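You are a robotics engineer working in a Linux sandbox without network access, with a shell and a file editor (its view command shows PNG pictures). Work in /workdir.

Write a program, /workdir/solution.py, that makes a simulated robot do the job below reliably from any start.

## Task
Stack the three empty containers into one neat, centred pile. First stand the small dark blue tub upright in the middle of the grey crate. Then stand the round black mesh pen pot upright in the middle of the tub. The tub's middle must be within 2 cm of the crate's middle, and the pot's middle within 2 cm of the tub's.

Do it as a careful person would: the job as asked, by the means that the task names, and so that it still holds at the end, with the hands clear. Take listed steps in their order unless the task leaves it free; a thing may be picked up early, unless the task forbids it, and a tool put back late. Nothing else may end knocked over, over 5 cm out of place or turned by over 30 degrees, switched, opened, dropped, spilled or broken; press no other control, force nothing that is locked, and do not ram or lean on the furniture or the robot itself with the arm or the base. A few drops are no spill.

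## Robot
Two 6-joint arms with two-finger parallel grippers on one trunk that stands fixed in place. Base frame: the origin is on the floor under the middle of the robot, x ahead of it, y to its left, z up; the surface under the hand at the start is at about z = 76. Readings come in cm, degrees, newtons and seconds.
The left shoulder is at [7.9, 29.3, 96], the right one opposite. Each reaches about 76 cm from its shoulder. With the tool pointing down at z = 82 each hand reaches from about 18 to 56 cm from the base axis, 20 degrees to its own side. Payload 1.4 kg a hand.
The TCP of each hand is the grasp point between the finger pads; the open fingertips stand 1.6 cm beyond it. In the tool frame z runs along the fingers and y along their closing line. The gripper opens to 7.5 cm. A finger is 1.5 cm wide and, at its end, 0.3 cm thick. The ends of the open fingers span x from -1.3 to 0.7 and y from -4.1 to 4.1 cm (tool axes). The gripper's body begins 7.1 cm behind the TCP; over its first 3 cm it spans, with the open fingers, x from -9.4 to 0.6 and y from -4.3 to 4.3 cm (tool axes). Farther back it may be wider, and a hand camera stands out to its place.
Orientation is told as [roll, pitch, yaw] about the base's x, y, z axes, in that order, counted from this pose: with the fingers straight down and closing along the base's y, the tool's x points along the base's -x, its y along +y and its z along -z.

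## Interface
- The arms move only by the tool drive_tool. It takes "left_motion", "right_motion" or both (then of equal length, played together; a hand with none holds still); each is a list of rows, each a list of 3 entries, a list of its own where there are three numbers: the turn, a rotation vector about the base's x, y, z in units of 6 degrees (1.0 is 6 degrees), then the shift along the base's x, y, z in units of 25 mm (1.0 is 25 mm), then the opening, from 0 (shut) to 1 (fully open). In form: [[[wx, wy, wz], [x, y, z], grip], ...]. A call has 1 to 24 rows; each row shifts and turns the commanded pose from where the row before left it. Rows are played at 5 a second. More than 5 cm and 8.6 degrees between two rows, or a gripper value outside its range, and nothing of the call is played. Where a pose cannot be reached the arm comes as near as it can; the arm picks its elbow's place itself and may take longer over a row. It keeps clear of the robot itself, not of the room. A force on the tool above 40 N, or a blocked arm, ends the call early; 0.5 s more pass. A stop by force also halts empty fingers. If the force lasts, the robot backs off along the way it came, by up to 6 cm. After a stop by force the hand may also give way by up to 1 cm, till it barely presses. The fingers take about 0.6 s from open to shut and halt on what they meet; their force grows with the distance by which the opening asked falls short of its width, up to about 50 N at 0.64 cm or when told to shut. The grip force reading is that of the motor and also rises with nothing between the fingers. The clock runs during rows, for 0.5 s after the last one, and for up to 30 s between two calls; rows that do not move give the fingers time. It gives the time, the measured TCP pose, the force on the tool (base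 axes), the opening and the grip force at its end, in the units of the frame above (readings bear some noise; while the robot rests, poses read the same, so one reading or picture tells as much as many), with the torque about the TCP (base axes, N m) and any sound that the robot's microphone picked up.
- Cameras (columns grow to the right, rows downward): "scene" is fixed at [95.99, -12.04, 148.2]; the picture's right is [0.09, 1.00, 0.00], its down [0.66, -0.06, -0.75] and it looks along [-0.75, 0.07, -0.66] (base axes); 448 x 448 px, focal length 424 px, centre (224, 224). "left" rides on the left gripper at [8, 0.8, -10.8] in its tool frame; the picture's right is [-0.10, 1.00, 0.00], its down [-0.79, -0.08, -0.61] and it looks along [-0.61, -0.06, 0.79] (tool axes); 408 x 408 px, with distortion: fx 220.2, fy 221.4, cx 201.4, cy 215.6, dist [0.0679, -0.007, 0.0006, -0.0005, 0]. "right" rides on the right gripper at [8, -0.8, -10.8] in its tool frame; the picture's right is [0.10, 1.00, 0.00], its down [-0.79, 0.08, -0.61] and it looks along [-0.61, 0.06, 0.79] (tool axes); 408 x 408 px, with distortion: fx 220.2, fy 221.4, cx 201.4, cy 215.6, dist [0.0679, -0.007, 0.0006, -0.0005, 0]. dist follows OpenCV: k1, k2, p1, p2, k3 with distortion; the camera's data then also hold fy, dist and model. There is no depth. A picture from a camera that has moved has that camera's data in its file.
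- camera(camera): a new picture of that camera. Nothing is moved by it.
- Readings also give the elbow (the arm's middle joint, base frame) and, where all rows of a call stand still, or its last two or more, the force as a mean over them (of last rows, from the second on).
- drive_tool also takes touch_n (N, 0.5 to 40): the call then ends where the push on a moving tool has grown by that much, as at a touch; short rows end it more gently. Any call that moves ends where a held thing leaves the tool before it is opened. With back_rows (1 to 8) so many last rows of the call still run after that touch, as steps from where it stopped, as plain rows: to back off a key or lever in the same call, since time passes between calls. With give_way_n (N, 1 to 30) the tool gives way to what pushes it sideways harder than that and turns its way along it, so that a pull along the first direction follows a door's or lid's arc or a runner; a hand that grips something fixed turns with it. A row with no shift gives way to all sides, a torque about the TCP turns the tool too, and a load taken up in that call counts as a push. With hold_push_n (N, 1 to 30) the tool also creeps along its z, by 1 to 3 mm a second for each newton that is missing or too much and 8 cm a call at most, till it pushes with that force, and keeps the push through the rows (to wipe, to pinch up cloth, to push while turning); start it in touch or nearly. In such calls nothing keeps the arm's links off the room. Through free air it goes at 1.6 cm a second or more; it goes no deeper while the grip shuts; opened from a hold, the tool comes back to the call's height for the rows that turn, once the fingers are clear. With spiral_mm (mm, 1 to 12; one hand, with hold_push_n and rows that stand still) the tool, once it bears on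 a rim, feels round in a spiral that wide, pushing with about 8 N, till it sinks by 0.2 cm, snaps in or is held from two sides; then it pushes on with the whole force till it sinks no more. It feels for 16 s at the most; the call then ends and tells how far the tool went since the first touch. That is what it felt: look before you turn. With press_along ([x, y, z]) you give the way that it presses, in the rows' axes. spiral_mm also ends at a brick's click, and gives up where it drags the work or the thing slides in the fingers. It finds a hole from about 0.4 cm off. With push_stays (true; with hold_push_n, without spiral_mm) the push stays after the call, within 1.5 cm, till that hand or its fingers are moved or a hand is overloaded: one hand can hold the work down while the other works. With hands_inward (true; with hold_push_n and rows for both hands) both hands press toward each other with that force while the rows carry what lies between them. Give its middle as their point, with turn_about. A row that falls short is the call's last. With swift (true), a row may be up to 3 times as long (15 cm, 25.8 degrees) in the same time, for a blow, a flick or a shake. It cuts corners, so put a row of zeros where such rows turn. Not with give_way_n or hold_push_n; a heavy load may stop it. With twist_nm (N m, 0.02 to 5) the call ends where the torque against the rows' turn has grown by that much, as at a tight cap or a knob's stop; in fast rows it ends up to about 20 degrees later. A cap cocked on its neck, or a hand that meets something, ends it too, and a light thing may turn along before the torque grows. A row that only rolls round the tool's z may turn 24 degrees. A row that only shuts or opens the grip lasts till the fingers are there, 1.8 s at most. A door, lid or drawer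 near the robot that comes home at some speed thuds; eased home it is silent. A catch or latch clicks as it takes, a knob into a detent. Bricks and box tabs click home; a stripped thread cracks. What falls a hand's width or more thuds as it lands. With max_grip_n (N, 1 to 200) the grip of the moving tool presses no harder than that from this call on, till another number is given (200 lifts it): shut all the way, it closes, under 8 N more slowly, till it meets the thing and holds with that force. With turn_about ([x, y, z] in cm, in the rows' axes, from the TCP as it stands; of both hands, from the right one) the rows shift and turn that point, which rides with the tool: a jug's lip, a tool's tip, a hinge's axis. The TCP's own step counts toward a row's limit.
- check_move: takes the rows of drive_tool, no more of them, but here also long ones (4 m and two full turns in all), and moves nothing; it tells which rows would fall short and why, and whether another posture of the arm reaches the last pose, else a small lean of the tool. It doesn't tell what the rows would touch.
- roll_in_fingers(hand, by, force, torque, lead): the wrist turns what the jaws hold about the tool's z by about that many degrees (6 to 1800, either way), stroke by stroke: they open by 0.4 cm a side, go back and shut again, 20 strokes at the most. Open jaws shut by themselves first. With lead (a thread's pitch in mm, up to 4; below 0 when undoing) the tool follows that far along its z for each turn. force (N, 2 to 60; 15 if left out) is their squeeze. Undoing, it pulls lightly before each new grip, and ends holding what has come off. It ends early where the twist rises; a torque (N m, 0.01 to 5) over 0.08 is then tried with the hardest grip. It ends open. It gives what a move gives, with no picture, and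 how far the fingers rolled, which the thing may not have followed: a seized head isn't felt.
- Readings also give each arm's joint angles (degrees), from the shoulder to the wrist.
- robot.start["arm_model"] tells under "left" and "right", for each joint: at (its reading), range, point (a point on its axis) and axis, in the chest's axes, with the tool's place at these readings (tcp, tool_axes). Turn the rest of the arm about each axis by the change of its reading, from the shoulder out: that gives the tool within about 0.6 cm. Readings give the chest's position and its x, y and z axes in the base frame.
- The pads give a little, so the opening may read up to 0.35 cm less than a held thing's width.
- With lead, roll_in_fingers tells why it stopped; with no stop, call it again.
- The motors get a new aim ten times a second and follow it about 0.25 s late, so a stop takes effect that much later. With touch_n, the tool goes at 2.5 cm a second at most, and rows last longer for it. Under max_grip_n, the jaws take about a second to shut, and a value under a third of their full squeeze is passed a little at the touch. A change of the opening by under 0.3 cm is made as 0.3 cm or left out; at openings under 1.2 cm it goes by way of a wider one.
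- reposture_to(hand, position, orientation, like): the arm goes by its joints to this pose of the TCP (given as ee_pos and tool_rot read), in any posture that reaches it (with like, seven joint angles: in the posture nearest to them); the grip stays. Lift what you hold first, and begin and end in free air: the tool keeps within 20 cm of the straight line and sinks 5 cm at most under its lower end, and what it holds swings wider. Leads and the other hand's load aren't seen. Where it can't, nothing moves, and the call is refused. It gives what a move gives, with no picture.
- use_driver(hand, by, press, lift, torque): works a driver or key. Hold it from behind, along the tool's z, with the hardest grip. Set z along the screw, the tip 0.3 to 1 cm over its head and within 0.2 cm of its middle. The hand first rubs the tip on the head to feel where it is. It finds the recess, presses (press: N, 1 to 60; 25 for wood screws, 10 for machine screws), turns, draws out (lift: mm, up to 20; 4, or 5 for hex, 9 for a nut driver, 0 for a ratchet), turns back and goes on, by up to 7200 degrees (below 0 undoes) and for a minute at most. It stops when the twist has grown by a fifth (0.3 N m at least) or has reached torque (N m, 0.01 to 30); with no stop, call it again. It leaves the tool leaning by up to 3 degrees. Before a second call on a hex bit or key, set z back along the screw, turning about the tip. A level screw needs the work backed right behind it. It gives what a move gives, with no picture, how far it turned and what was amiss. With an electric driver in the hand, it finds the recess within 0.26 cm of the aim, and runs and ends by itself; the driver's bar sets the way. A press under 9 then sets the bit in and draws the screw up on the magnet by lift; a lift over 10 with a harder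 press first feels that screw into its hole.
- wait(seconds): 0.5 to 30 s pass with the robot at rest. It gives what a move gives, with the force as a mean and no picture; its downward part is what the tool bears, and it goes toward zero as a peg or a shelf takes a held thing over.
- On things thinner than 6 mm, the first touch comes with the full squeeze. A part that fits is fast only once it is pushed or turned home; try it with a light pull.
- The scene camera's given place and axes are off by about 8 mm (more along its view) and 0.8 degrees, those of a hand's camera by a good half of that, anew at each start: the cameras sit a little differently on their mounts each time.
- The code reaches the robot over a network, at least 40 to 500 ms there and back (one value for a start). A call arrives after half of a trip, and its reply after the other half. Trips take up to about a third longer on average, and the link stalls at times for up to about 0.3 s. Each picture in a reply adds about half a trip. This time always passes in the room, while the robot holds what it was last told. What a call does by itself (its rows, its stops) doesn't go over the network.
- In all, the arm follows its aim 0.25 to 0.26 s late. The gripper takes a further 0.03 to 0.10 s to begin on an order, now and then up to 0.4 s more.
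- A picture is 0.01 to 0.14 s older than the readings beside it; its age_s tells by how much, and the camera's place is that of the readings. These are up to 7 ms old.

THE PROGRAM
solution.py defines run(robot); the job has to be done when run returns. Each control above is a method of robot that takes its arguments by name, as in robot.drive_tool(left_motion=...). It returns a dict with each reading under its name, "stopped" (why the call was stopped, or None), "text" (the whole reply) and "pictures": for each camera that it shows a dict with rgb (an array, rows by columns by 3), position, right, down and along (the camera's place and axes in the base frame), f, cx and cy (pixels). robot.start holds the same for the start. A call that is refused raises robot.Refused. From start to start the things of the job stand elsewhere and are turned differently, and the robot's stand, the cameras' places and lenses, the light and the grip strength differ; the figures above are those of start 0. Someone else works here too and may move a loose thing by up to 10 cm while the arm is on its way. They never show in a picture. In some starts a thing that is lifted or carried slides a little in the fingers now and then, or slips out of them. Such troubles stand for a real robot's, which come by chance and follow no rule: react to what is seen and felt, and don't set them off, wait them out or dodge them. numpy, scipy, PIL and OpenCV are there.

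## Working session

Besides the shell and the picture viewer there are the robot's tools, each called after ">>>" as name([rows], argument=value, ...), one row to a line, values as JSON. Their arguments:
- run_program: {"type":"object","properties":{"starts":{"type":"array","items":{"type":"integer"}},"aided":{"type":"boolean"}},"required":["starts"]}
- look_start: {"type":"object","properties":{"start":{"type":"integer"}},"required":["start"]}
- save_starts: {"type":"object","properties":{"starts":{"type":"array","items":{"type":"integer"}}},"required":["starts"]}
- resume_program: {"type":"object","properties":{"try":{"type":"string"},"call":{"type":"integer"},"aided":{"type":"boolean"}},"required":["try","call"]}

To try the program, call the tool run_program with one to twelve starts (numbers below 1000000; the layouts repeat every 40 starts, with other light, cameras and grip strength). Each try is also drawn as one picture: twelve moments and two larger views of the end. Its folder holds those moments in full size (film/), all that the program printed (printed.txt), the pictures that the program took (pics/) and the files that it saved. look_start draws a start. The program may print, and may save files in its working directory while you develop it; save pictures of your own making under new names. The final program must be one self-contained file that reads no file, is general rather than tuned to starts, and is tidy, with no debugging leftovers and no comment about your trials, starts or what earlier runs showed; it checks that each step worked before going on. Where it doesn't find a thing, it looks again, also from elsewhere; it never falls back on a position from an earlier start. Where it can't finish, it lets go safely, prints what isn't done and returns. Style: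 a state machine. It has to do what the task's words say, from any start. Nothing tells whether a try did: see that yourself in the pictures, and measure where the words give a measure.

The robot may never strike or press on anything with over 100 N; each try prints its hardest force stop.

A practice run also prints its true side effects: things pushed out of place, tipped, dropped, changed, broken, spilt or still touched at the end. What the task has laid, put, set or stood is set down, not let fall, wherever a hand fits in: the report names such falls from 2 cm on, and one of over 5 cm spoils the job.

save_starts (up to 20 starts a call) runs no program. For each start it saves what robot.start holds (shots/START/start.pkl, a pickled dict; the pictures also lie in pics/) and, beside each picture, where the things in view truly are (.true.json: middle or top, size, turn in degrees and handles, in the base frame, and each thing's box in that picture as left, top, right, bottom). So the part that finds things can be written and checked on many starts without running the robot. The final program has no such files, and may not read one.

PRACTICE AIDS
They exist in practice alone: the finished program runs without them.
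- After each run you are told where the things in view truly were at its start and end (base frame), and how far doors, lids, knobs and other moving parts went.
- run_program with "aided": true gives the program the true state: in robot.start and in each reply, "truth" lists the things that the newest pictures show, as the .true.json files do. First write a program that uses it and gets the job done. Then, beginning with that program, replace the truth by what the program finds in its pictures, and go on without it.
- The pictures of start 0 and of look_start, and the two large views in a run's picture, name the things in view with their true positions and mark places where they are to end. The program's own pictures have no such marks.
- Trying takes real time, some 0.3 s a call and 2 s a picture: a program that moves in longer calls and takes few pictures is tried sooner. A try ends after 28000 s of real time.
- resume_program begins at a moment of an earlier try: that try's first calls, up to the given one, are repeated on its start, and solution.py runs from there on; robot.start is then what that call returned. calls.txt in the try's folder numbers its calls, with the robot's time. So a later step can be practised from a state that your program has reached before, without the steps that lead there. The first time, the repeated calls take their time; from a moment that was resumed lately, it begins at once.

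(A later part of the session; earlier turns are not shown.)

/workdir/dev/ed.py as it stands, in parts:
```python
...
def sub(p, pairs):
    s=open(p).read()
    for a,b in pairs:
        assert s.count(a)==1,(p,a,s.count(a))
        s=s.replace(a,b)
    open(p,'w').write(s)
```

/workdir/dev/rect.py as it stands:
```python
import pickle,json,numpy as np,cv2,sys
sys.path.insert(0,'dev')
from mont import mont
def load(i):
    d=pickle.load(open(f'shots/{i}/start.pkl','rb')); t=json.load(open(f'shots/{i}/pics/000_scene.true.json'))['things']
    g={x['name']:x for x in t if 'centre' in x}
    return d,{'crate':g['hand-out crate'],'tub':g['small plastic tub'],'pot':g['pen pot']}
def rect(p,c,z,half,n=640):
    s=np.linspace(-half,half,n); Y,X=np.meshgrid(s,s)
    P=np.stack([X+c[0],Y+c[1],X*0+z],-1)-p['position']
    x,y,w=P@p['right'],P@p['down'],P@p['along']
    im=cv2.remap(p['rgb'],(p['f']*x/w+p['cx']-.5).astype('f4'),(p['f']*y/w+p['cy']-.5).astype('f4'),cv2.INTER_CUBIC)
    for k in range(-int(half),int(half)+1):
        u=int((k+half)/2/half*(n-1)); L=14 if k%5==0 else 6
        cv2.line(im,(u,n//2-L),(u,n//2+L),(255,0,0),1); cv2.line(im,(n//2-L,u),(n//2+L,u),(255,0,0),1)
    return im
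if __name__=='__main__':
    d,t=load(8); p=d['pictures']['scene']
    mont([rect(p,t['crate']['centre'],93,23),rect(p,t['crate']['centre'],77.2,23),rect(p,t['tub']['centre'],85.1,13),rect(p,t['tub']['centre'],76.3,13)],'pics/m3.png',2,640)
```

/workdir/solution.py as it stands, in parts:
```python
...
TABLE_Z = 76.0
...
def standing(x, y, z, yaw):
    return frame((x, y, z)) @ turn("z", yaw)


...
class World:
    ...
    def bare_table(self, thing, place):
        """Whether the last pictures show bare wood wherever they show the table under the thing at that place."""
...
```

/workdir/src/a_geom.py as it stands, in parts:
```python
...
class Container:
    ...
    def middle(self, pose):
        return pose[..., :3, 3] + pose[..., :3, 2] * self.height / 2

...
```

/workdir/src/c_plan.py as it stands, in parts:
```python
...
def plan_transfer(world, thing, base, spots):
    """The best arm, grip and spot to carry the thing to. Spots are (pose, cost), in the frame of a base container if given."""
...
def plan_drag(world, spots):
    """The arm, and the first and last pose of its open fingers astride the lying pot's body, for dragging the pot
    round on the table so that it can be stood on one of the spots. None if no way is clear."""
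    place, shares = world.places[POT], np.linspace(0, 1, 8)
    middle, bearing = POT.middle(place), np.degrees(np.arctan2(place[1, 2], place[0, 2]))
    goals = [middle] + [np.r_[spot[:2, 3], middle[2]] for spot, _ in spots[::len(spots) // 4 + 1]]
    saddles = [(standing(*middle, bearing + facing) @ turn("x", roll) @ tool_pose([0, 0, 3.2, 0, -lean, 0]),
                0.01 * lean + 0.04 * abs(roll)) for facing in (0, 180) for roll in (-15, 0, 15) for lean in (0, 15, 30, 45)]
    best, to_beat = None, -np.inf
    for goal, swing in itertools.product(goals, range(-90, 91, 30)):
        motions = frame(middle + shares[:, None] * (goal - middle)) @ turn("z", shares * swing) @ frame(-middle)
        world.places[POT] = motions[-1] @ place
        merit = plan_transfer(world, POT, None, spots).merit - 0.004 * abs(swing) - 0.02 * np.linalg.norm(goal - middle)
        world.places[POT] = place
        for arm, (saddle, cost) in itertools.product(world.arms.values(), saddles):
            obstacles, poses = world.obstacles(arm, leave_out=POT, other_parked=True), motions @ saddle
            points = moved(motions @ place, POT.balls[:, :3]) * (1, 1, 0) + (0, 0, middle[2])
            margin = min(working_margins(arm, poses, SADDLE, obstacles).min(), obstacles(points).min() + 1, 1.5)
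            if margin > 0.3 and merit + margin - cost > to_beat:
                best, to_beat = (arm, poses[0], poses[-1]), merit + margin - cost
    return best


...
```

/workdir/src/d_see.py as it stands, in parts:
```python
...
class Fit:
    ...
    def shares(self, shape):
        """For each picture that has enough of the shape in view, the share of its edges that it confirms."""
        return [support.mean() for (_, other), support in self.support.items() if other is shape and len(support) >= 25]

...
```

```bash
cd /workdir && cat src/e_world.py src/f_job.py
```

```text
# Ways in which a held thing may have moved in the fingers (slide, sag, swing), in units of their usual sizes.
HOLD_CHANGES = [(0, sag, swing) for sag in (-3, 3) for swing in (0, -1.5, 1.5)]
HOLD_CHANGES += [(3, 0, 0)] + [(1, 0, swing) for swing in (-2, 2, -4, 4, -6, 6)] + [(0, 0, 0)]


class World:
    """What is believed about the arms, the cameras and the containers, and the looking that keeps it true."""

    def __init__(self, robot):
        self.robot = robot
        self.arms = {side: Arm(robot, side) for side in SIDES}
        self.places = {}  # the poses in which the containers were last seen standing
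        self.missing = set(STACK)  # those that are yet to be found, or found again
        self.held = None  # the arm, the container and its pose in the tool frame
        self.scene, self.scene_doubt = Picture("scene", robot.start["pictures"]["scene"]).told, 1.0
        self.pictures, self.fit = [], None  # those of the last look

    def calibrate(self, arm):
        """Finds how the hand's camera sits on its mount, from the open fingers in its first picture and a new one."""
        replies = self.robot.start, self.robot.camera(camera=arm.side)
        pictures = [Picture(arm.side, reply["pictures"][arm.side]) for reply in replies]
        mount = np.linalg.inv(arm.reading(self.robot.start)) @ pictures[0].told
        fingers, freedoms = Fingers(FULL_OPENING), {"mount": Freedom([arm.side], mount, (0.3, 0.3, 0.5), 0.5)}
        fit = best_fit(pictures, [fingers], {arm.side: mount, fingers: np.eye(4)}, freedoms, {}, throws("mount", 8))
        arm.mount = fit.poses[arm.side]

    def camera_pose(self, camera):
        return self.scene if camera == "scene" else self.arms[camera].pose @ self.arms[camera].mount

    def picture(self, camera):
        """A new picture, with what the robot hides marked in it."""
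        picture, pose = Picture(camera, self.robot.camera(camera=camera)["pictures"][camera]), self.camera_pose(camera)
        for side, arm in self.arms.items():
            if side == camera:
                hulls = Fingers(arm.opening).hulls + [np.array([(0.6, y, z, 0.2) for y in (-7, 7) for z in (-6.6, -9)])]
                parts = [placed(arm.pose, hull) for hull in hulls]
                picture.covered[int(0.8 * picture.size[1]):] = 1
            else:
                hand, links = placed(arm.pose, hand_balls(arm.opening) + (0, 0, 0, 0.7)), arm.link_balls(arm.pose)
                elbow, wrist = links[7:9] + (0, 0, 0, 2), np.vstack([links[-1], hand[-8]])
                parts = [hand[:-6], hand[-6:], links[:8], elbow, links[8:], wrist]
            for part in parts:
                picture.cover(pose, part)
        return picture

    def floor_under(self, thing, point):
        """The height at which a container would stand at that point."""
        levels = [place[2, 3] + other.floor for other, place in self.places.items()
                  if other.half[0] > thing.half[0] and other.surrounds(place, point)]
        return max(levels, default=TABLE_Z)

    def solve(self, pictures, places, loose=(), start=None, shapes=None, tries=0):
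        """Fits cameras and containers to the pictures. The loose containers may be well off the given places."""
        poses, freedoms = dict(places), {}
        for thing, place in places.items():
            size = 4 if thing in loose else 1
            shift, rotation = (0.25, 0.25, 0), (0, 0, 0.7 * (thing is not POT))
            if is_fallen(place):
                place, shift, rotation = frame(thing.middle(place), place[:3, :3]), (0.15, 0.25, 0.25), (2, 2, 0)
            freedoms[thing] = Freedom([thing], place, size * np.array(shift), size * np.array(rotation))
        riders = {picture.camera: [picture.camera] for picture in pictures}
        poses.update({camera: self.camera_pose(camera) for camera in riders})
        if self.held:
            arm, thing, hold = self.held
            poses[thing] = arm.pose @ hold
            freedoms["hold"] = Freedom([thing], arm.pose, (0.6, 0.2, 0.6), (1.5, 6, 1.5))
            riders.setdefault(arm.side, []).append(thing)
        for name, bodies in riders.items():
            if name == "scene":
                shift = self.scene_doubt * np.array([0.6, 0.6, 1.2])
                freedoms[name] = Freedom(bodies, self.scene, shift, 0.6 * self.scene_doubt)
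            else:
                arm = self.arms[name]
                doubt = min(0.35 + arm.travel / 25, 1)
                twist = 3 if arm.travel == np.inf else 2 * doubt
                poses[name + " tool"] = arm.pose
                freedoms[name] = Freedom(bodies + [name + " tool"], arm.pose, 0.6 * doubt, twist)
        shapes = shapes or [thing for thing in (CRATE, TUB, POT) if thing in poses]
        changes = [change for side in SIDES if side in freedoms for change in throws(side, tries)]
        if self.held and tries:
            changes += [{"hold": (0, 0, *change, 0)} for change in HOLD_CHANGES]
        return best_fit(pictures, shapes, poses, freedoms, start or {}, changes)

    def candidates(self, pictures, cameras, thing):
        """Places where the thing may be: its last one, others near it and, if it is missing, anywhere, the pot also fallen."""
        found = [self.places[thing]] if thing in self.places else []
        areas = [(place[:3, 3], 14) for place in found]
        if thing in self.missing:
            areas.append((np.array([48, 0, TABLE_Z]), 65))
            areas += [(self.places[base][:3, 3] + (0, 0, base.floor), base.half[0])
                      for base in STACK[:STACK.index(thing)] if base in self.places]
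        for picture, (centre, span) in itertools.product(pictures, areas):
            for place in likely_places(picture, cameras[picture.camera], thing, centre, span):
                foot = moved(place, thing.ring(0, 1.0, 2.0)[0])
                supported = all(abs(self.floor_under(thing, point) - centre[2]) < 0.1 for point in foot)
                if supported and not any(thing.same_place(place, other) for other in found):
                    flipped = found and place[:3, 0] @ found[0][:3, 0] < 0
                    found.append(place @ turn("z", 180) if flipped else place)
        if thing is POT and thing in self.places and (thing in self.missing or is_fallen(found[0])):
            ticks = np.arange(-40, 40, 0.8) if thing in self.missing else np.arange(-14, 14, 0.5)
            spots = [POT.middle(found[0]) + (x, y, 0) for x, y in itertools.product(ticks, ticks)]
            spots = [(*spot[:2], self.floor_under(POT, spot)) for spot in spots]
            spots += [(x, y, z + TUB.height - 2) for x, y, z in spots if z > TABLE_Z]  # wedged on the tub's rim
            found += fallen_places(pictures, cameras, np.array(spots))
        return found

    def find(self, pictures, fit, places, thing):
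        """The best fit of the thing among those places. A fallen pose has more freedom to suit one picture by chance,
        so it must be clearly better than a standing one and agree with every picture."""
        best, to_beat = None, 12 if thing in self.missing else -np.inf
        for place in self.candidates(pictures, fit.poses, thing):
            trial = self.solve(pictures, {**places, thing: place}, [thing], fit.amounts, [thing])
            score = trial.score + 5 * (place is self.places.get(thing)) - 15 * is_fallen(place)
            doubtful = is_fallen(place) and not (is_fallen(trial.poses[thing]) and min(trial.shares(thing), default=0) > 0.39)
            if score > to_beat and not doubtful:
                best, to_beat = trial, score
        return best

    def look(self, arms, seek=()):
        """Brings the beliefs up to date from new pictures of the scene camera and these arms' cameras.

        It searches afresh for the things in seek, and tells whether it found them all."""
        pictures = [self.picture(camera) for camera in ["scene"] + [arm.side for arm in arms]]
        places = {thing: place for thing, place in self.places.items() if thing not in {*seek, *self.missing}}
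        fit = self.solve(pictures, places, tries=6)
        for thing in sorted(seek, key=STACK.index):
            best = self.find(pictures, fit, places, thing)
            if best and best.shows(thing):
                places[thing] = self.places[thing] = best.poses[thing]
                fit = self.solve(pictures, places, seek, {**best.amounts, thing: np.zeros(6)}, tries=4)
        self.fit, self.pictures = fit, pictures
        self.places.update({thing: fit.poses[thing] for thing in places})
        self.scene, self.scene_doubt = fit.poses["scene"], 0.15
        for arm in arms:
            arm.believe(fit.poses[arm.side + " tool"])
        if self.held:
            arm, thing, _ = self.held
            self.held = arm, thing, np.linalg.inv(arm.pose) @ fit.poses[thing]
        self.missing = {*seek, *self.missing} - set(places)
        return not self.missing & set(seek)

    def obstacles(self, arm, leave_out=None, other_parked=False):
        """A function that tells how far points are from all that this arm must not touch."""
        other = next(candidate for candidate in self.arms.values() if candidate is not arm)
        pose = parking(other) if other_parked else other.pose
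        balls = np.vstack([other.link_balls(pose)[9::3], placed(pose, np.array([(-2, 0, -5, 8), (0, 0, -14, 10)]))])
        walls = [(thing, np.linalg.inv(place)) for thing, place in self.places.items() if thing is not leave_out]
        ground = TABLE_Z - 1.5 if self.held else TABLE_Z + CRATE.height * bool(self.missing)

        def distances(points):
            stand = np.maximum(points[..., 0] - 13, points[..., 2] - 93)
            room = np.minimum(points[..., 2] - ground, stand)
            for thing, back in walls:
                room = np.minimum(room, thing.distance(moved(back, points)))
            for ball in balls:
                room = np.minimum(room, np.linalg.norm(points - ball[:3], axis=-1) - ball[3])
            return room

        return distances

    def bare_table(self, thing, place):
        """Whether the last pictures show bare wood wherever they show the table under the thing at that place."""
        points = moved(place, np.vstack([thing.ring(0, inset)[0] for inset in (-1, 1)]))
        for picture in self.pictures:
            camera = self.fit.poses[picture.camera]
            pixels = picture.pixels(camera, points)
            shown = picture.shows(pixels)
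            for other, other_place in self.places.items():
                back = np.linalg.inv(other_place)
                shown &= ~other.hides(moved(back, camera[None, :3, 3])[0], moved(back, points))
            if shown.sum() >= 15:
                brightness, paleness, _ = picture.sample(pixels[None, shown], np.ones(1))[0].T
                if np.mean(paleness < -0.15 * brightness) > 0.8:
                    return True
        return False


# ------------------------------------------------------------------ the job

NEAT = 1.2  # a container farther off its base's middle is set again
GOOD_ENOUGH = 1.6  # the same once it has been set again twice, or is the base for the next
MOST_TROUBLES = 15
MOST_GRIPS = 14
SEARCH_POINTS = [(48, 12), (48, -12), (45, 45), (45, -45), (68, 25), (68, -25), (30, 65), (30, -65)]


class Stacking:
    """The state machine. Each state is a method that returns the next state, or None at the end."""

    def __init__(self, robot):
        self.world = World(robot)
        self.transfer = None  # the move in hand
        self.dragging = None  # the drag in hand
        self.origin = None  # where the held thing was picked up
        self.homes = {}  # where each container last stood on the table
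        self.settings = {TUB: 0, POT: 0}
        self.troubles = self.troubles_with_load = self.grips = self.plans = self.searches = 0

    def run(self):
        state = self.survey
        while state:
            try:
                state = state()
            except Trouble as trouble:
                print(f"{state.__name__}: {trouble}")
                self.troubles += 1
                state = self.recover if self.troubles <= MOST_TROUBLES else self.give_up

    # ---- helpers

    def path_to(self, arm, goal):
        balls = hand_balls(arm.opening)
        if self.world.held and self.world.held[0] is arm:
            _, thing, hold = self.world.held
            below = thing.balls[thing.balls[:, 2] == 0] - (0, 0, SLIDE_ROOM, 0)
            balls = np.vstack([balls, placed(hold, thing.balls), placed(hold, below)])
        return plan_path(arm, goal, balls, self.world.obstacles(arm))

    def go(self, arm, goal):
        if not arm.is_at(goal, 2):
            arm.follow(self.path_to(arm, goal))

    def park(self, but=None):
        for arm in self.world.arms.values():
            if arm is not but:
                self.go(arm, parking(arm))

    def look_down_at(self, point, arm, seek):
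        self.park(but=arm)
        self.go(arm, lookout(arm, point))
        arm.set_opening(FULL_OPENING)
        self.world.look([arm], seek)

    def look_at_load(self, seek=()):
        arm, thing, _ = self.world.held
        self.world.look([arm], seek)
        if not arm.pinches_wall() or (self.world.fit.shares(thing) and not self.world.fit.shows(thing)):
            raise Trouble(f"the {thing.name} is not in the fingers")
        if self.transfer.base and not self.world.fit.shows(CRATE):
            raise Trouble("the crate is not where it was")

    def offset(self, thing):
        """How far the thing's middle is from the middle of its base; infinite if it does not stand in it."""
        base, places = STACK[STACK.index(thing) - 1], self.world.places
        if not {thing, base} <= set(places) - self.world.missing:
            return np.inf
        x, y, z = places[thing][:3, 3] - places[base][:3, 3]
        return np.hypot(x, y) if abs(z - base.floor) < 0.1 and not is_fallen(places[thing]) else np.inf

    def next_thing(self):
        for thing in (TUB, POT):
            settled = self.settings[thing] > 2 or (thing is TUB and self.transfer and self.transfer.thing is POT)
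            if self.offset(thing) > (GOOD_ENOUGH if settled else NEAT):
                return thing
        return None

    def plan_stacking(self, thing):
        """The transfer onto its base or, where that leaves only poor grips, first to a spot that gives a good one."""
        world, base = self.world, STACK[STACK.index(thing) - 1]
        yaws = dict.fromkeys(range(0, 360, 15), 0) if thing is POT else {0: 0, 90: 0.4, 180: 0, 270: 0.4}
        spots = [(standing(0, 0, base.floor, yaw), cost) for yaw, cost in yaws.items()]
        best, place = plan_transfer(world, thing, base, spots), world.places[thing]
        if best.merit < 1.7 and place[2, 3] < TABLE_Z + 0.1 and self.grips < MOST_GRIPS // 2:
            to_beat = best.merit + 0.5
            for spot, cost in table_spots(world, thing, place):
                first = plan_transfer(world, thing, None, [(spot, 0)])
                world.places[thing] = spot
                merit = min(first.merit + 0.5, plan_transfer(world, thing, base, spots).merit) - cost
                world.places[thing] = place
                if merit > to_beat:
                    best, to_beat = first, merit
        return best

    def resting_pose(self):
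        return self.world.places.get(self.transfer.base, np.eye(4)) @ self.transfer.spot

    def hover_pose(self, height):
        """The release pose, raised until the held thing's lowest point is that high above its floor."""
        arm, thing, hold = self.world.held
        rest = self.resting_pose()
        pose = release_pose(arm, thing, hold, rest, self.world.obstacles(arm))
        return raised(pose, height + rest[2, 3] - moved(pose @ hold, thing.balls[:, :3])[:, 2].min())

    def rise_clear(self, arm, thing):
        """Draws the open fingers out until they are above the thing's rim."""
        place = self.world.places[thing]
        above = before_rim(thing, place, np.linalg.inv(place) @ arm.pose, 4.8)
        for _ in range(3):
            if arm.pose[2, 3] < above[2, 3] - 1:
                arm.nudge(above)

    def let_go(self, floor):
        """Opens the fingers and takes the thing to stand on that floor, right under where it was held."""
        arm, thing, hold = self.world.held
        place = arm.pose @ hold
        self.world.held, self.world.places[thing] = None, standing(*place[:2, 3], floor, yaw_of(place))
        arm.set_opening(LET_GO)
        self.rise_clear(arm, thing)

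    def unload(self):
        """Lowers what is still held straight down until it meets something, and lets go. It must then be found again."""
        arm, thing, hold = self.world.held
        place = arm.pose @ hold
        floor = self.world.floor_under(thing, place[:3, 3])
        if arm.pinches_wall():
            with contextlib.suppress(Trouble):
                arm.nudge(raised(arm.pose, floor - place[2, 3] - 0.5), step=0.5, touch_n=15)
        self.world.missing.add(thing)
        self.let_go(floor)

    def free_hand(self):
        """Gets the working hand off and away from the thing."""
        arm, thing = self.transfer.arm, self.transfer.thing
        if self.world.held:
            self.unload()
        if arm.grip == 0:
            arm.set_opening(LET_GO)
        if arm.grip < 1:
            with contextlib.suppress(Trouble):
                self.rise_clear(arm, thing)

    # ---- states

    def survey(self):
        """Raises both hands out of the way, learns how their cameras sit and finds the containers."""
        self.park()
        for arm in self.world.arms.values():
            arm.set_opening(FULL_OPENING)
            self.world.calibrate(arm)
        self.world.look(self.world.arms.values(), STACK)
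        return self.decide

    def search(self):
        """Looks for the missing containers from another place."""
        if self.searches == len(SEARCH_POINTS):
            return self.give_up
        point = np.array(SEARCH_POINTS[self.searches])
        self.searches += 1
        self.look_down_at(point, self.world.arms["left" if point[1] > 0 else "right"], self.world.missing)
        return self.decide

    def decide(self):
        """Picks the next thing to move, the place for it, the arm and the grip."""
        world, places = self.world, self.world.places
        if world.missing:
            return self.search
        self.plans += 1
        self.homes.update({thing: place for thing, place in places.items() if place[2, 3] < TABLE_Z + 0.1})
        thing = self.next_thing()
        if thing is None:
            return self.finish
        if self.grips >= MOST_GRIPS or self.plans > 3 * MOST_GRIPS:
            return self.give_up
        if is_fallen(places[POT]) or (thing is TUB and places[POT][2, 3] > TABLE_Z + 0.1):
            spots = table_spots(world, POT, self.homes[POT], range(0, 360, 30)) if POT in self.homes else []
            transfer = plan_transfer(world, POT, None, spots)
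            if transfer and transfer.margin < 1 and is_lying(places[POT]) and places[POT][2, 3] < TABLE_Z + 4.7:
                self.dragging = plan_drag(world, spots)
                if self.dragging:
                    return self.drag
        else:
            transfer = self.plan_stacking(thing)
        if transfer is None or transfer.margin < 0.3:
            raise Trouble("no grip is within reach for the next move")
        self.transfer = transfer
        return self.approach

    def drag(self):
        """Drags the lying pot round, under the open fingers, to where its wall can be pinched."""
        world, (arm, first, last) = self.world, self.dragging
        planned = world.places[POT]
        self.park(but=arm)
        arm.set_opening(SADDLE)
        self.go(arm, raised(first, 6))
        if world.look([arm], [POT]) and POT.same_place(planned, world.places[POT]):
            self.grips += 1
            first = frame(POT.middle(world.places[POT]) - POT.middle(planned)) @ first
            arm.settle(raised(first, 3))
            arm.nudge(raised(first, 0.8), step=0.5)
            world.places[POT] = last @ np.linalg.inv(first) @ world.places[POT]
            arm.drag(last)
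            world.look([arm], [POT])
        return self.decide

    def approach(self):
        """Brings the open fingers over the wall, and starts over if the thing is no longer where it was."""
        world, arm, thing, grip = self.world, self.transfer.arm, self.transfer.thing, self.transfer.grip
        planned = world.places[thing]
        self.park(but=arm)
        arm.set_opening(STRADDLE)
        self.go(arm, before_rim(thing, planned, grip, 5.3))
        for _ in range(4):
            before = world.places[thing]
            if not (world.look([arm], [thing]) and thing.same_place(planned, world.places[thing], 1.5)):
                return self.decide
            above = before_rim(thing, world.places[thing], grip, 3.5)
            if thing.same_place(before, world.places[thing], 0.6) and arm.is_at(above, 0.7):
                return self.grasp
            arm.settle(above)
        raise Trouble(f"the hand does not come to rest over the {thing.name}")

    def grasp(self):
        """Goes down astride the wall and pinches it. Where the crate hides the thing, the opening alone tells of the grip."""
        world, arm, thing, grip = self.world, self.transfer.arm, self.transfer.thing, self.transfer.grip
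        self.grips += 1
        planned = world.places[thing]
        arm.nudge(planned @ grip, touch_n=min(15 + 3 * self.troubles, 30))
        if world.look([arm], [thing]) and not thing.same_place(planned, world.places[thing]):
            raise Trouble(f"the {thing.name} is not between the fingers")
        arm.settle(world.places[thing] @ grip, 0.35)
        arm.set_opening(0)
        if not arm.pinches_wall():
            raise Trouble(f"the fingers missed the {thing.name}")
        world.held = arm, thing, np.linalg.inv(grip)
        world.missing.discard(thing)
        self.origin = world.places.pop(thing)
        self.troubles_with_load = self.searches = 0
        return self.lift

    def lift(self):
        """Lifts the thing a little and sees how it sits in the fingers; after a trouble, also where the others are."""
        self.transfer.arm.nudge(raised(self.transfer.arm.pose, 3.5))
        self.look_at_load(STACK[:STACK.index(self.transfer.thing)] if self.troubles_with_load else ())
        base_moved = self.world.missing or (self.transfer.base is TUB and self.offset(TUB) > GOOD_ENOUGH)
        if self.transfer.base and (base_moved or self.troubles_with_load > 2):
            self.transfer = self.transfer._replace(base=None, spot=self.origin)
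        return self.carry

    def carry(self):
        """Carries the thing to just above the rim that it goes down into, looks, and goes on to near the floor."""
        world, base = self.world, self.transfer.base
        arm, thing, hold = world.held
        path = self.path_to(arm, self.hover_pose(3))
        if base:
            planned = world.places[base]
            lowest = moved(path @ hold, thing.balls[:, :3])[..., 2].min(-1)
            high = np.nonzero(lowest > planned[2, 3] + base.height + 2.5)[0]
            if len(high):
                arm.follow(path[:high[-1] + 1], step=3)
                self.look_at_load([base])
                if world.missing or not base.same_place(planned, world.places[base]):
                    raise Trouble(f"the {base.name} is not where it was")
                path = self.path_to(arm, self.hover_pose(3))
        arm.follow(path, step=2)
        self.look_at_load()
        return self.align

    def align(self):
        """Centres the thing just above its floor, by what the cameras show."""
        arm = self.transfer.arm
        for _ in range(3):
            arm.settle(self.hover_pose(1.3), 0.25)
            self.look_at_load()
            if arm.is_at(self.hover_pose(1.3), 0.5):
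                return self.set_down
        if not arm.is_at(self.hover_pose(1.3), 1.5):
            raise Trouble("the hand does not come to rest over the place")
        return self.set_down

    def set_down(self):
        """Lowers the thing onto its floor, pressing no more than the joints' lag calls for, and lets go."""
        arm, thing, hold = self.world.held
        rest = self.resting_pose()
        level = (rest @ np.linalg.inv(hold))[2, 3]
        allowed = arm.pose[2, 3] - level + 1.0
        while arm.pose[2, 3] > level + 0.1 and allowed > 0.1:
            drop = min(arm.pose[2, 3] - level + 0.1, allowed)
            arm.nudge(raised(arm.pose, -drop), step=0.5)
            allowed -= drop
        self.settings[thing] += self.transfer.base is not None
        self.let_go(rest[2, 3])
        return self.inspect

    def inspect(self):
        """Looks from above at where the thing has come to stand."""
        arm, thing = self.transfer.arm, self.transfer.thing
        if self.transfer.base:
            self.look_down_at(self.world.places[CRATE][:3, 3], arm, STACK[:STACK.index(thing) + 1])
        else:
            self.world.look([arm], [thing])
        return self.decide

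    def finish(self):
        """Takes the hands away and checks the pile once more."""
        self.park()
        self.world.look(self.world.arms.values(), STACK)
        if self.next_thing():
            return self.decide
        print(f"Done: the tub is {self.offset(TUB):.1f} cm off the crate's middle, "
              f"the pot {self.offset(POT):.1f} cm off the tub's.")
        return None

    def recover(self):
        """Goes on with what is still held; else draws back and looks where things are."""
        if self.transfer is None:
            return self.survey
        arm, thing = self.transfer.arm, self.transfer.thing
        self.troubles_with_load += 1
        if self.world.held and arm.pinches_wall() and self.troubles_with_load <= 4:
            return self.lift
        self.free_hand()
        self.look_down_at(self.world.places[thing][:3, 3], arm, STACK[:STACK.index(thing) + 1])
        return self.decide

    def give_up(self):
        """Lets go safely, takes the hands away and tells what is left undone."""
        if self.transfer:
            with contextlib.suppress(Trouble):
                self.free_hand()
        with contextlib.suppress(Trouble):
            self.park()
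            self.world.look([], STACK)
        for base, thing in zip(STACK, STACK[1:]):
            if self.offset(thing) > GOOD_ENOUGH:
                print(f"Not done: the {thing.name} is not seen standing in the middle of the {base.name}.")
        return None


def run(robot):
    Stacking(robot).run()
```

```bash
cd /workdir && cat dev/ed.py dev/e21.py dev/lib.py dev/t_wedge.py dev/t_resume.py; ls runs | tail -30
```

```text
import os; os.chdir('/workdir')
def sub(p, pairs):
    s=open(p).read()
    for a,b in pairs:
        assert s.count(a)==1,(p,a,s.count(a))
        s=s.replace(a,b)
    open(p,'w').write(s)
from lib import *
class Fake:
    def __init__(s,st): s.start=st
st=pickle.load(open('shots/0/start.pkl','rb')); rng=np.random.default_rng(int(sys.argv[1]))
def lying(x,y,z,yaw): return standing(x,y,z+4.05,yaw)@turn('y',90)@frame((0,0,-4.9))
ok=0;N=int(sys.argv[2])
for n in range(N):
    x,y=rng.choice([42,42,47,47,47,52,52,57]),rng.choice([-7,-7,-7,-2,-2,3,3,8,-12])
    J=Stacking(Fake(st)); w=J.world; w.missing=set()
    for a in w.arms.values(): a.read=parking(a)
    home=standing(x-9,y-30,76,0); w.places={CRATE:standing(x,y,76,90),TUB:standing(x,y,77.2,90)}; w.bare_table=lambda *a:True
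    while True:
        yaw=rng.normal()*70
        p=lying(x-3+rng.normal()*9,y-30+rng.normal()*6,76,yaw); pts=moved(p,POT.balls[:,:3]); good=CRATE.beside_wall(moved(np.linalg.inv(w.places[CRATE]),pts)).min()>.5 and pts[:,0].min()>18
        if good: break
    w.places[POT]=p; s=f'{x} {y:3d}'; t0=time.time()
    for k in range(3):
        p=w.places[POT]; c=POT.middle(p); spots=table_spots(w,POT,home,range(0,360,30)); t=plan_transfer(w,POT,None,spots)
        s+=f' | pot {c[0]:.0f} {c[1]:.0f} b {np.degrees(np.arctan2(p[1,2],p[0,2])):.0f} {t.arm.side[0]} m {t.margin:.1f} tilt {180-tilt_of(t.grip):.0f}'
        if t.margin>=1: break
        d=plan_drag(w,spots)
        if not d: s+=' nodrag'; break
        s+=f' drag lean {180-tilt_of(d[1]):.0f}'; w.places[POT]=d[2]@np.linalg.inv(d[1])@p
    ok+=t.margin>=.3; print(s,tool_coords(t.spot@t.grip)[3:].round().astype(int),f'{time.time()-t0:.0f}s',flush=True)
print(ok,'of',N)
import sys,os,time,pickle,glob; sys.path.insert(0,'dev')
exec(''.join(open(f).read() for f in sorted(glob.glob('src/*.py'))))
from mont import mont
from rect import load
from data import looks,RUNS
np.set_printoptions(precision=2,suppress=True,floatmode='fixed',linewidth=200)
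cv2.setNumThreads(1)
def tilt_of(pose): return np.degrees(np.arccos(np.clip(pose[..., 2, 2], -1, 1)))
TH={'crate':CRATE,'tub':TUB,'pot':POT}
def tpose(th,t): return standing(*t['centre'][:2],t['centre'][2]-th.height/2,t['yaw'])
IDS=[i for i in range(200) if os.path.exists(f'shots/{i}/start.pkl')]
def draw(rgb,pic,fit,k=2,gamma=.6):
    im=cv2.resize((255*(rgb/255.)**gamma).astype('u1'),None,fx=k,fy=k,interpolation=cv2.INTER_CUBIC)
    cs,_=cv2.findContours(cv2.resize(pic.covered,None,fx=k,fy=k),cv2.RETR_LIST,cv2.CHAIN_APPROX_SIMPLE); cv2.drawContours(im,cs,-1,(255,0,255),1)
    for (p,sh),rows in fit.rows.items():
        if p is not pic or not len(rows): continue
        uv=pic.pixels(fit.poses[pic.camera],moved(fit.poses[sh],rows[:,:3]))
        for a,b in zip(uv,fit.support[pic,sh]): cv2.circle(im,tuple((np.clip((a+.5)*k*4-2,-9999,9999)).astype(int).tolist()),int(2.5*k),(0,255,0) if b>.5 else (255,255,0) if b>.25 else (255,0,0),-1,cv2.LINE_AA,2)
    return im
def sup(fit): return ' '.join(f'{c.camera[0]}:{getattr(s,"name","f")[0]} {v.mean():.2f}/{len(v)}' for (c,s),v in fit.support.items())


# ---- development experiment: lift the lying pot wedged between the open fingers
import pickle
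START = '033_start250'
def run(robot):
    class R:
        Refused = robot.Refused; start = pickle.load(open(f'/workdir/runs/{START}/log.pkl', 'rb'))[0][2]
        def __getattr__(s, n): return getattr(robot, n)
    job = Stacking(R()); w = job.world; r = robot.wait(seconds=0.5)
    for a in w.arms.values(): a.note(r); a.command = a.read; a.grip = a.opening / 7.5
    job.park()
    for a in w.arms.values(): a.set_opening(FULL_OPENING); w.calibrate(a)
    arm = w.arms['right']; w.look(w.arms.values(), [CRATE, TUB])
    def tell(tag):
        o = robot.camera(camera='right'); r = robot.wait(seconds=0.5)
        t = [x for x in o['truth'] if x['name'] == 'pen pot']
        print(tag, tool_coords(arm.pose).round(1).tolist(), r['right_width'], r['right_gripper_force'], r['right_contact_force'], t and {k: t[0].get(k) for k in ('centre', 'tilt', 'yaw')}, r['t'])
    off = w.places[CRATE][:3, 3] - (42, -7, 76)
    c = np.array([43.2, -1.8, 81.5]) + off
    grip = tool_pose([*(c + (0, 0, 2.4)), 0, 0, 90])
    for force in (4, 8, 14):
        job.go(arm, raised(grip, 7)); w.look([arm]); arm.settle(raised(grip, 4)); arm.nudge(raised(grip, 1.0), step=0.5); tell('down')
        arm.play([[[0, 0, 0], [0, 0, 0], 1.0]] * 10, hold_push_n=force, press_along=[0, 0, -1]); tell(f'pressed {force}')
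        arm.play([[[0, 0, 0], [0, 0, .4], 1.0]] * 4); arm.command = arm.read; tell('up'); robot.wait(seconds=10); tell('waited')
        arm.play([[[0, 0, 0], [0, 0, -.4], 1.0]] * 2); tell('lowered')
        for i in range(3): arm.play([[[0, 0, 0], [0, 0, 0.03], 0.75]] * 12); tell('squeezed')
        arm.play([[[0, 0, 0], [0, 0, .5], .75]] * 4); arm.play([[[0, 0, 0], [0, 0, 0], 1.0]] * 2); arm.command = arm.read; tell('off')


# ---- development harness: takes over in the middle of an earlier try
import pickle
START = '031_start244'
def run(robot):
    robot.start = pickle.load(open(f'/workdir/runs/{START}/log.pkl', 'rb'))[0][2]
    job = Stacking(robot); w = job.world; r = robot.wait(seconds=0.5)
    for a in w.arms.values(): a.note(r); a.command = a.read; a.grip = a.opening / 7.5
    job.park()
    for a in w.arms.values(): a.set_opening(FULL_OPENING); w.calibrate(a)
    w.look(w.arms.values(), [CRATE, TUB])
    x, y = w.places[CRATE][:2, 3]
    job.homes[POT] = w.places[POT] = standing(x - 9, y - 30, TABLE_Z, 0)
    w.look(w.arms.values(), [POT])
    job.survey = job.decide
    job.run()
025_start1044
025_start1045
025_start1046
025_start1047
027_start1042
028_start1042
029_start1042
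030_start1042
031_start240
031_start241
031_start242
031_start243
031_start244
031_start245
031_start246
031_start247
031_start248
031_start249
032_start244
033_start250
033_start251
033_start252
033_start253
033_start254
033_start255
033_start256
033_start257
033_start258
033_start259
034_start250
```

```bash
cd /workdir && export OMP_NUM_THREADS=1 OPENBLAS_NUM_THREADS=1 && PYTHONPATH=dev python3 - <<'EOF'
from ed import sub
sub('src/c_plan.py',[("""    goals = [middle] + [np.r_[spot[:2, 3], middle[2]] for spot, _ in spots[::len(spots) // 4 + 1]]
""","""    goals = [middle] + [np.r_[spot[:2, 3], middle[2]] for spot, _ in spots[::len(spots) // 4 + 1]]
    goals += [(middle + goal) / 2 for goal in goals[1:] if np.linalg.norm(goal - middle) > 14]
"""),
("""        merit = plan_transfer(world, POT, None, spots).merit - 0.004 * abs(swing) - 0.02 * np.linalg.norm(goal - middle)
        world.places[POT] = place
""","""        merit = plan_transfer(world, POT, None, spots).merit - 0.004 * abs(swing) - 0.02 * np.linalg.norm(goal - middle)
        world.places[POT] = place
        passed = [point for point in middle + shares[:, None] * (goal - middle) if np.linalg.norm(point - middle) > 6]
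        merit -= 0.4 * sum(not world.bare_table(POT, standing(*point[:2], TABLE_Z, 0)) for point in passed)
""")])
EOF
cat src/*.py > solution.py && python3 -c "import ast;ast.parse(open('solution.py').read())" && timeout 400 python3 dev/e21.py 1 8
```

```text
47  -2 | pot 47 -40 b 58 r m -1.5 tilt 70 drag lean 0 | pot 38 -38 b 118 r m 1.9 tilt 70 [  0 -70  60] 11s
42  -7 | pot 34 -34 b 31 l m -0.2 tilt 65 drag lean 33 | pot 33 -43 b 31 r m 2.4 tilt 65 [  0 -65  50] 12s
52  -2 | pot 49 -29 b 21 l m -7.1 tilt 70 drag lean 21 | pot 46 -38 b -69 r m 3.0 tilt 60 [  0 -60  60] 13s
52  -7 | pot 45 -33 b -11 r m -6.9 tilt 70 drag lean 15 | pot 43 -37 b -71 r m 3.0 tilt 55 [  0 -55  30] 12s
57  -7 | pot 47 -39 b -20 r m -8.8 tilt 70 drag lean 0 | pot 47 -39 b -80 r m 3.0 tilt 50 [  0 -50  20] 14s
42   3 | pot 41 -26 b -30 r m 1.1 tilt 70 [  0 -70  70] 0s
47  -7 | pot 50 -40 b 45 r m -1.8 tilt 60 drag lean 0 | pot 38 -43 b 15 r m 0.9 tilt 70 drag lean 0 | pot 38 -43 b -75 r m 2.9 tilt 60 [  0 -60  50] 24s
52  -2 | pot 50 -39 b 12 r m -8.3 tilt 70 drag lean 0 | pot 50 -39 b -78 r m 3.0 tilt 55 [  0 -55  60] 11s
8 of 8
```

>>> run_program(starts=[1048,1049,1050,1051,1052,1053,1054,1055,1056,1057,1058,1059])

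```text
start 1048: the program ran to its end; ended at 245 s after 115 calls; force stops 0; side effects: none; picture: runs/035_start1048/film.png
truly, at the start (base frame, cm): small plastic tub middle [49.0, 24.0, 80.5], turned 0.0 degrees; crate top [52.0, -7.0, 77.2], turned -90.0 degrees; pen pot middle [43.0, -37.0, 80.9], turned -90.0 degrees; small plastic tub top [49.0, 24.0, 76.3], turned 0.0 degrees; hand-out crate middle [52.0, -7.0, 84.5], turned -90.0 degrees; wet wipe pack middle [38.4, 73.8, 78.5], turned -40.0 degrees; travel wipe sachet middle [40.3, 78.8, 81.5], turned -78.0 degrees; wet wipe pack middle [55.2, 75.9, 83.6], turned -7.0 degrees
truly, at the end (base frame, cm): small plastic tub middle [52.2, -7.2, 81.7], turned -90.0 degrees; pen pot middle [52.5, -7.0, 82.4], turned -108.0 degrees; small plastic tub top [52.2, -7.2, 77.5], turned -90.0 degrees; packing card middle [55.0, -46.0, 76.0], turned -86.0 degrees; hand-out crate middle [52.0, -7.0, 84.5], turned -90.0 degrees
truly, parts that move: kitchen scale tare button slides from 0 (shut) to 2 (open) mm: -0 at the start, -0 to -0 on the way, -0 at the end
Done: the tub is 0.3 cm off the crate's middle, the pot 0.5 cm off the tub's.

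start 1049: the program ran to its end; ended at 289 s after 118 calls; force stops 0; side effects: none; picture: runs/035_start1049/film.png
truly, at the start (base frame, cm): small plastic tub middle [49.0, 39.0, 80.5], turned 0.0 degrees; pen pot middle [43.0, -22.0, 80.9], turned -90.0 degrees; small plastic tub top [49.0, 39.0, 76.3], turned 0.0 degrees; hand-out crate middle [52.0, 8.0, 84.5], turned -90.0 degrees
truly, at the end (base frame, cm): small plastic tub middle [52.1, 7.8, 81.7], turned -91.0 degrees; pen pot middle [52.2, 7.8, 82.4], turned -73.0 degrees; rubber stamp middle [49.0, -50.0, 79.9], turned -80.0 degrees; packing card middle [55.0, -31.0, 76.0], turned -86.0 degrees; hand-out crate middle [52.0, 8.0, 84.5], turned -90.0 degrees
truly, parts that move: kitchen scale tare button slides from 0 (shut) to 2 (open) mm: -0 at the start, -0 to -0 on the way, -0 at the end
Done: the tub is 0.3 cm off the crate's middle, the pot 0.7 cm off the tub's.

start 1050: the program ran to its end; ended at 234 s after 93 calls; force stops 0; side effects: none; picture: runs/035_start1050/film.png
truly, at the start (base frame, cm): small plastic tub middle [39.0, 24.0, 80.5], turned 0.0 degrees; crate top [42.0, -7.0, 77.2], turned -90.0 degrees; pen pot middle [33.0, -37.0, 80.9], turned -90.0 degrees; small plastic tub top [39.0, 24.0, 76.3], turned 0.0 degrees; hand-out crate middle [42.0, -7.0, 84.5], turned -90.0 degrees; packing card middle [45.0, -46.0, 76.0], turned -86.0 degrees
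truly, at the end (base frame, cm): small plastic tub middle [41.7, -7.2, 81.7], turned -90.0 degrees; crate top [42.0, -7.0, 77.2], turned -90.0 degrees; pen pot middle [42.5, -6.5, 82.4], turned -88.0 degrees; small plastic tub top [41.7, -7.2, 77.5], turned -90.0 degrees; packing card middle [45.0, -46.0, 76.0], turned -86.0 degrees; hand-out crate middle [42.0, -7.0, 84.5], turned -90.0 degrees; rubber stamp middle [39.0, -65.0, 79.9], turned -80.0 degrees
truly, parts that move: kitchen scale tare button slides from 0 (shut) to 2 (open) mm: -0 at the start, -0 to -0 on the way, -0 at the end
Done: the tub is 0.1 cm off the crate's middle, the pot 0.6 cm off the tub's.

start 1051: the program ran to its end; ended at 212 s after 86 calls; force stops 0; side effects: none; picture: runs/035_start1051/film.png
truly, at the start (base frame, cm): small plastic tub middle [44.0, 39.0, 80.5], turned 0.0 degrees; pen pot middle [38.0, -22.0, 80.9], turned -90.0 degrees; small plastic tub top [44.0, 39.0, 76.3], turned 0.0 degrees; hand-out crate middle [47.0, 8.0, 84.5], turned -90.0 degrees; wet wipe pack middle [33.4, 88.8, 78.5], turned -40.0 degrees; travel wipe sachet middle [35.3, 93.8, 81.5], turned -78.0 degrees; wet wipe pack middle [50.2, 90.9, 83.6], turned -7.0 degrees; packing card middle [50.0, -31.0, 76.0], turned -86.0 degrees; wet wipe pack middle [41.4, 95.9, 78.5], turned -37.0 degrees
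truly, at the end (base frame, cm): small plastic tub middle [46.9, 7.8, 81.7], turned -90.0 degrees; pen pot middle [47.3, 8.3, 82.4], turned -92.0 degrees; rubber stamp middle [44.0, -50.0, 79.9], turned -80.0 degrees; packing card middle [50.0, -31.0, 76.0], turned -86.0 degrees; hand-out crate middle [47.0, 8.0, 84.5], turned -90.0 degrees
truly, parts that move: kitchen scale tare button slides from 0 (shut) to 2 (open) mm: -0 at the start, -0 to -0 on the way, -0 at the end
Done: the tub is 0.3 cm off the crate's middle, the pot 1.0 cm off the tub's.

start 1052: the program ran to its end; ended at 266 s after 109 calls; force stops 0; side effects: none; picture: runs/035_start1052/film.png
truly, at the start (base frame, cm): small plastic tub middle [44.0, 24.0, 80.5], turned 0.0 degrees; crate top [47.0, -7.0, 77.2], turned -90.0 degrees; pen pot middle [38.0, -37.0, 80.9], turned -90.0 degrees; small plastic tub top [44.0, 24.0, 76.3], turned 0.0 degrees; hand-out crate middle [47.0, -7.0, 84.5], turned -90.0 degrees; wet wipe pack middle [33.4, 73.8, 78.5], turned -40.0 degrees; travel wipe sachet middle [35.3, 78.8, 81.5], turned -78.0 degrees; packing card middle [50.0, -46.0, 76.0], turned -86.0 degrees; wet wipe pack middle [50.2, 75.9, 83.6], turned -7.0 degrees; wet wipe pack middle [41.4, 80.9, 78.5], turned -37.0 degrees
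truly, at the end (base frame, cm): small plastic tub middle [47.2, -6.9, 81.7], turned -91.0 degrees; pen pot middle [47.9, -6.4, 82.4], turned -93.0 degrees; hand-out crate middle [47.0, -7.0, 84.5], turned -90.0 degrees; packing card middle [50.0, -46.0, 76.0], turned -86.0 degrees
truly, parts that move: kitchen scale tare button slides from 0 (shut) to 2 (open) mm: -0 at the start, -0 to -0 on the way, -0 at the end
Done: the tub is 0.3 cm off the crate's middle, the pot 0.8 cm off the tub's.

start 1053: the program ran to its end; ended at 213 s after 88 calls; force stops 0; side effects: none; picture: runs/035_start1053/film.png
truly, at the start (base frame, cm): small plastic tub middle [39.0, 29.0, 80.5], turned 0.0 degrees; crate top [42.0, -2.0, 77.2], turned -90.0 degrees; pen pot middle [33.0, -32.0, 80.9], turned -90.0 degrees; small plastic tub top [39.0, 29.0, 76.3], turned 0.0 degrees; hand-out crate middle [42.0, -2.0, 84.5], turned -90.0 degrees; packing card middle [45.0, -41.0, 76.0], turned -86.0 degrees
truly, at the end (base frame, cm): small plastic tub middle [42.2, -2.1, 81.7], turned -90.0 degrees; pen pot middle [42.3, -2.1, 82.4], turned -92.0 degrees; small plastic tub top [42.2, -2.1, 77.5], turned -90.0 degrees; packing card middle [45.0, -41.0, 76.0], turned -86.0 degrees; hand-out crate middle [42.0, -2.0, 84.5], turned -90.0 degrees; rubber stamp middle [39.0, -60.0, 79.9], turned -80.0 degrees
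truly, parts that move: kitchen scale tare button slides from 0 (shut) to 2 (open) mm: -0 at the start, -0 to -0 on the way, -0 at the end
Done: the tub is 0.2 cm off the crate's middle, the pot 0.7 cm off the tub's.

start 1054: the program ran to its end; ended at 319 s after 168 calls; force stops 0; side effects: none; picture: runs/035_start1054/film.png
truly, at the start (base frame, cm): small plastic tub middle [54.0, 24.0, 80.5], turned 0.0 degrees; pen pot middle [48.0, -37.0, 80.9], turned -90.0 degrees; small plastic tub top [54.0, 24.0, 76.3], turned 0.0 degrees; hand-out crate middle [57.0, -7.0, 84.5], turned -90.0 degrees; wet wipe pack middle [43.4, 73.8, 78.5], turned -40.0 degrees; travel wipe sachet middle [45.3, 78.8, 81.5], turned -78.0 degrees; wet wipe pack middle [51.4, 80.9, 78.5], turned -37.0 degrees; wet wipe pack middle [60.2, 75.9, 83.6], turned -7.0 degrees
truly, at the end (base frame, cm): small plastic tub middle [57.1, -7.4, 81.7], turned -90.0 degrees; pen pot middle [57.2, -7.4, 82.4], turned -93.0 degrees
truly, parts that move: kitchen scale tare button slides from 0 (shut) to 2 (open) mm: -0 at the start, -0 to -0 on the way, -0 at the end
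Done: the tub is 0.3 cm off the crate's middle, the pot 0.6 cm off the tub's.

start 1055: the program ran to its end; ended at 240 s after 114 calls; force stops 0; side effects: none; picture: runs/035_start1055/film.png
truly, at the start (base frame, cm): small plastic tub middle [44.0, 24.0, 80.5], turned 0.0 degrees; crate top [47.0, -7.0, 77.2], turned -90.0 degrees; pen pot middle [38.0, -37.0, 80.9], turned -90.0 degrees; small plastic tub top [44.0, 24.0, 76.3], turned 0.0 degrees; hand-out crate middle [47.0, -7.0, 84.5], turned -90.0 degrees; wet wipe pack middle [33.4, 73.8, 78.5], turned -40.0 degrees; travel wipe sachet middle [35.3, 78.8, 81.5], turned -78.0 degrees; wet wipe pack middle [50.2, 75.9, 83.6], turned -7.0 degrees; wet wipe pack middle [41.4, 80.9, 78.5], turned -37.0 degrees; wet wipe pack middle [60.8, 71.2, 78.5], turned -4.0 degrees; wet wipe pack middle [59.2, 81.5, 87.6], turned -88.0 degrees; wet wipe pack middle [49.7, 89.8, 83.4], turned -165.0 degrees; packing card middle [50.0, -46.0, 76.0], turned -86.0 degrees
truly, at the end (base frame, cm): small plastic tub middle [46.9, -7.1, 81.7], turned -90.0 degrees; pen pot middle [47.3, -6.8, 82.4], turned -94.0 degrees; hand-out crate middle [47.0, -7.0, 84.5], turned -90.0 degrees; packing card middle [50.0, -46.0, 76.0], turned -86.0 degrees
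truly, parts that move: kitchen scale tare button slides from 0 (shut) to 2 (open) mm: -0 at the start, -0 to -0 on the way, -0 at the end
Done: the tub is 0.1 cm off the crate's middle, the pot 0.2 cm off the tub's.

start 1056: the program ran to its end; ended at 208 s after 87 calls; force stops 0; side effects: none; picture: runs/035_start1056/film.png
truly, at the start (base frame, cm): small plastic tub middle [39.0, 29.0, 80.5], turned 0.0 degrees; crate top [42.0, -2.0, 77.2], turned -90.0 degrees; pen pot middle [33.0, -32.0, 80.9], turned -90.0 degrees; small plastic tub top [39.0, 29.0, 76.3], turned 0.0 degrees; hand-out crate middle [42.0, -2.0, 84.5], turned -90.0 degrees; wet wipe pack middle [28.4, 78.8, 78.5], turned -40.0 degrees; travel wipe sachet middle [30.3, 83.8, 81.5], turned -78.0 degrees; wet wipe pack middle [45.2, 80.9, 83.6], turned -7.0 degrees; wet wipe pack middle [36.4, 85.9, 78.5], turned -37.0 degrees
truly, at the end (base frame, cm): small plastic tub middle [41.8, -2.3, 81.7], turned -90.0 degrees; crate top [42.0, -2.0, 77.2], turned -90.0 degrees; pen pot middle [42.2, -2.1, 82.4], turned -92.0 degrees; small plastic tub top [41.8, -2.3, 77.5], turned -90.0 degrees; packing card middle [45.0, -41.0, 76.0], turned -86.0 degrees; hand-out crate middle [42.0, -2.0, 84.5], turned -90.0 degrees; rubber stamp middle [39.0, -60.0, 79.9], turned -80.0 degrees
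truly, parts that move: kitchen scale tare button slides from 0 (shut) to 2 (open) mm: -0 at the start, -0 to -0 on the way, -0 at the end
Done: the tub is 0.2 cm off the crate's middle, the pot 0.2 cm off the tub's.

start 1057: the program ran to its end; ended at 204 s after 84 calls; force stops 0; side effects: none; picture: runs/035_start1057/film.png
truly, at the start (base frame, cm): small plastic tub middle [44.0, 34.0, 80.5], turned 0.0 degrees; pen pot middle [38.0, -27.0, 80.9], turned -90.0 degrees; small plastic tub top [44.0, 34.0, 76.3], turned 0.0 degrees; hand-out crate middle [47.0, 3.0, 84.5], turned -90.0 degrees; wet wipe pack middle [33.4, 83.8, 78.5], turned -40.0 degrees; wet wipe pack middle [50.2, 85.9, 83.6], turned -7.0 degrees; wet wipe pack middle [41.4, 90.9, 78.5], turned -37.0 degrees; packing card middle [50.0, -36.0, 76.0], turned -86.0 degrees; wet wipe pack middle [60.8, 81.2, 78.5], turned -4.0 degrees
truly, at the end (base frame, cm): small plastic tub middle [47.0, 2.8, 81.7], turned 0.0 degrees; pen pot middle [47.1, 2.9, 82.4], turned -89.0 degrees; packing card middle [50.0, -36.0, 76.0], turned -86.0 degrees; rubber stamp middle [44.0, -55.0, 79.9], turned -80.0 degrees; hand-out crate middle [47.0, 3.0, 84.5], turned -90.0 degrees
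Done: the tub is 0.3 cm off the crate's middle, the pot 0.2 cm off the tub's.

start 1058: the simulator could not run this start; take another

start 1059: the simulator could not run this start; take another
```

```bash
cd /workdir && cat src/*.py | cmp - solution.py && cp solution.py solution_v7_10of10.py && mkdir -p src_v7 && cp src/*.py src_v7/ && ls runs | tail -14 && for d in runs/035_*; do echo "$d: $(cat $d/printed.txt 2>/dev/null | tr '\n' '|')"; done; df -h /workdir | tail -1; du -sh runs
```

```text
033_start257
033_start258
033_start259
034_start250
035_start1048
035_start1049
035_start1050
035_start1051
035_start1052
035_start1053
035_start1054
035_start1055
035_start1056
035_start1057
runs/035_start1048: Done: the tub is 0.3 cm off the crate's middle, the pot 0.5 cm off the tub's.|
runs/035_start1049: Done: the tub is 0.3 cm off the crate's middle, the pot 0.7 cm off the tub's.|
runs/035_start1050: Done: the tub is 0.1 cm off the crate's middle, the pot 0.6 cm off the tub's.|
runs/035_start1051: Done: the tub is 0.3 cm off the crate's middle, the pot 1.0 cm off the tub's.|
runs/035_start1052: Done: the tub is 0.3 cm off the crate's middle, the pot 0.8 cm off the tub's.|
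runs/035_start1053: Done: the tub is 0.2 cm off the crate's middle, the pot 0.7 cm off the tub's.|
runs/035_start1054: Done: the tub is 0.3 cm off the crate's middle, the pot 0.6 cm off the tub's.|
runs/035_start1055: Done: the tub is 0.1 cm off the crate's middle, the pot 0.2 cm off the tub's.|
runs/035_start1056: Done: the tub is 0.2 cm off the crate's middle, the pot 0.2 cm off the tub's.|
runs/035_start1057: Done: the tub is 0.3 cm off the crate's middle, the pot 0.2 cm off the tub's.|
/dev/vda        252G   11G   71G  14% /
9.0G	runs
```

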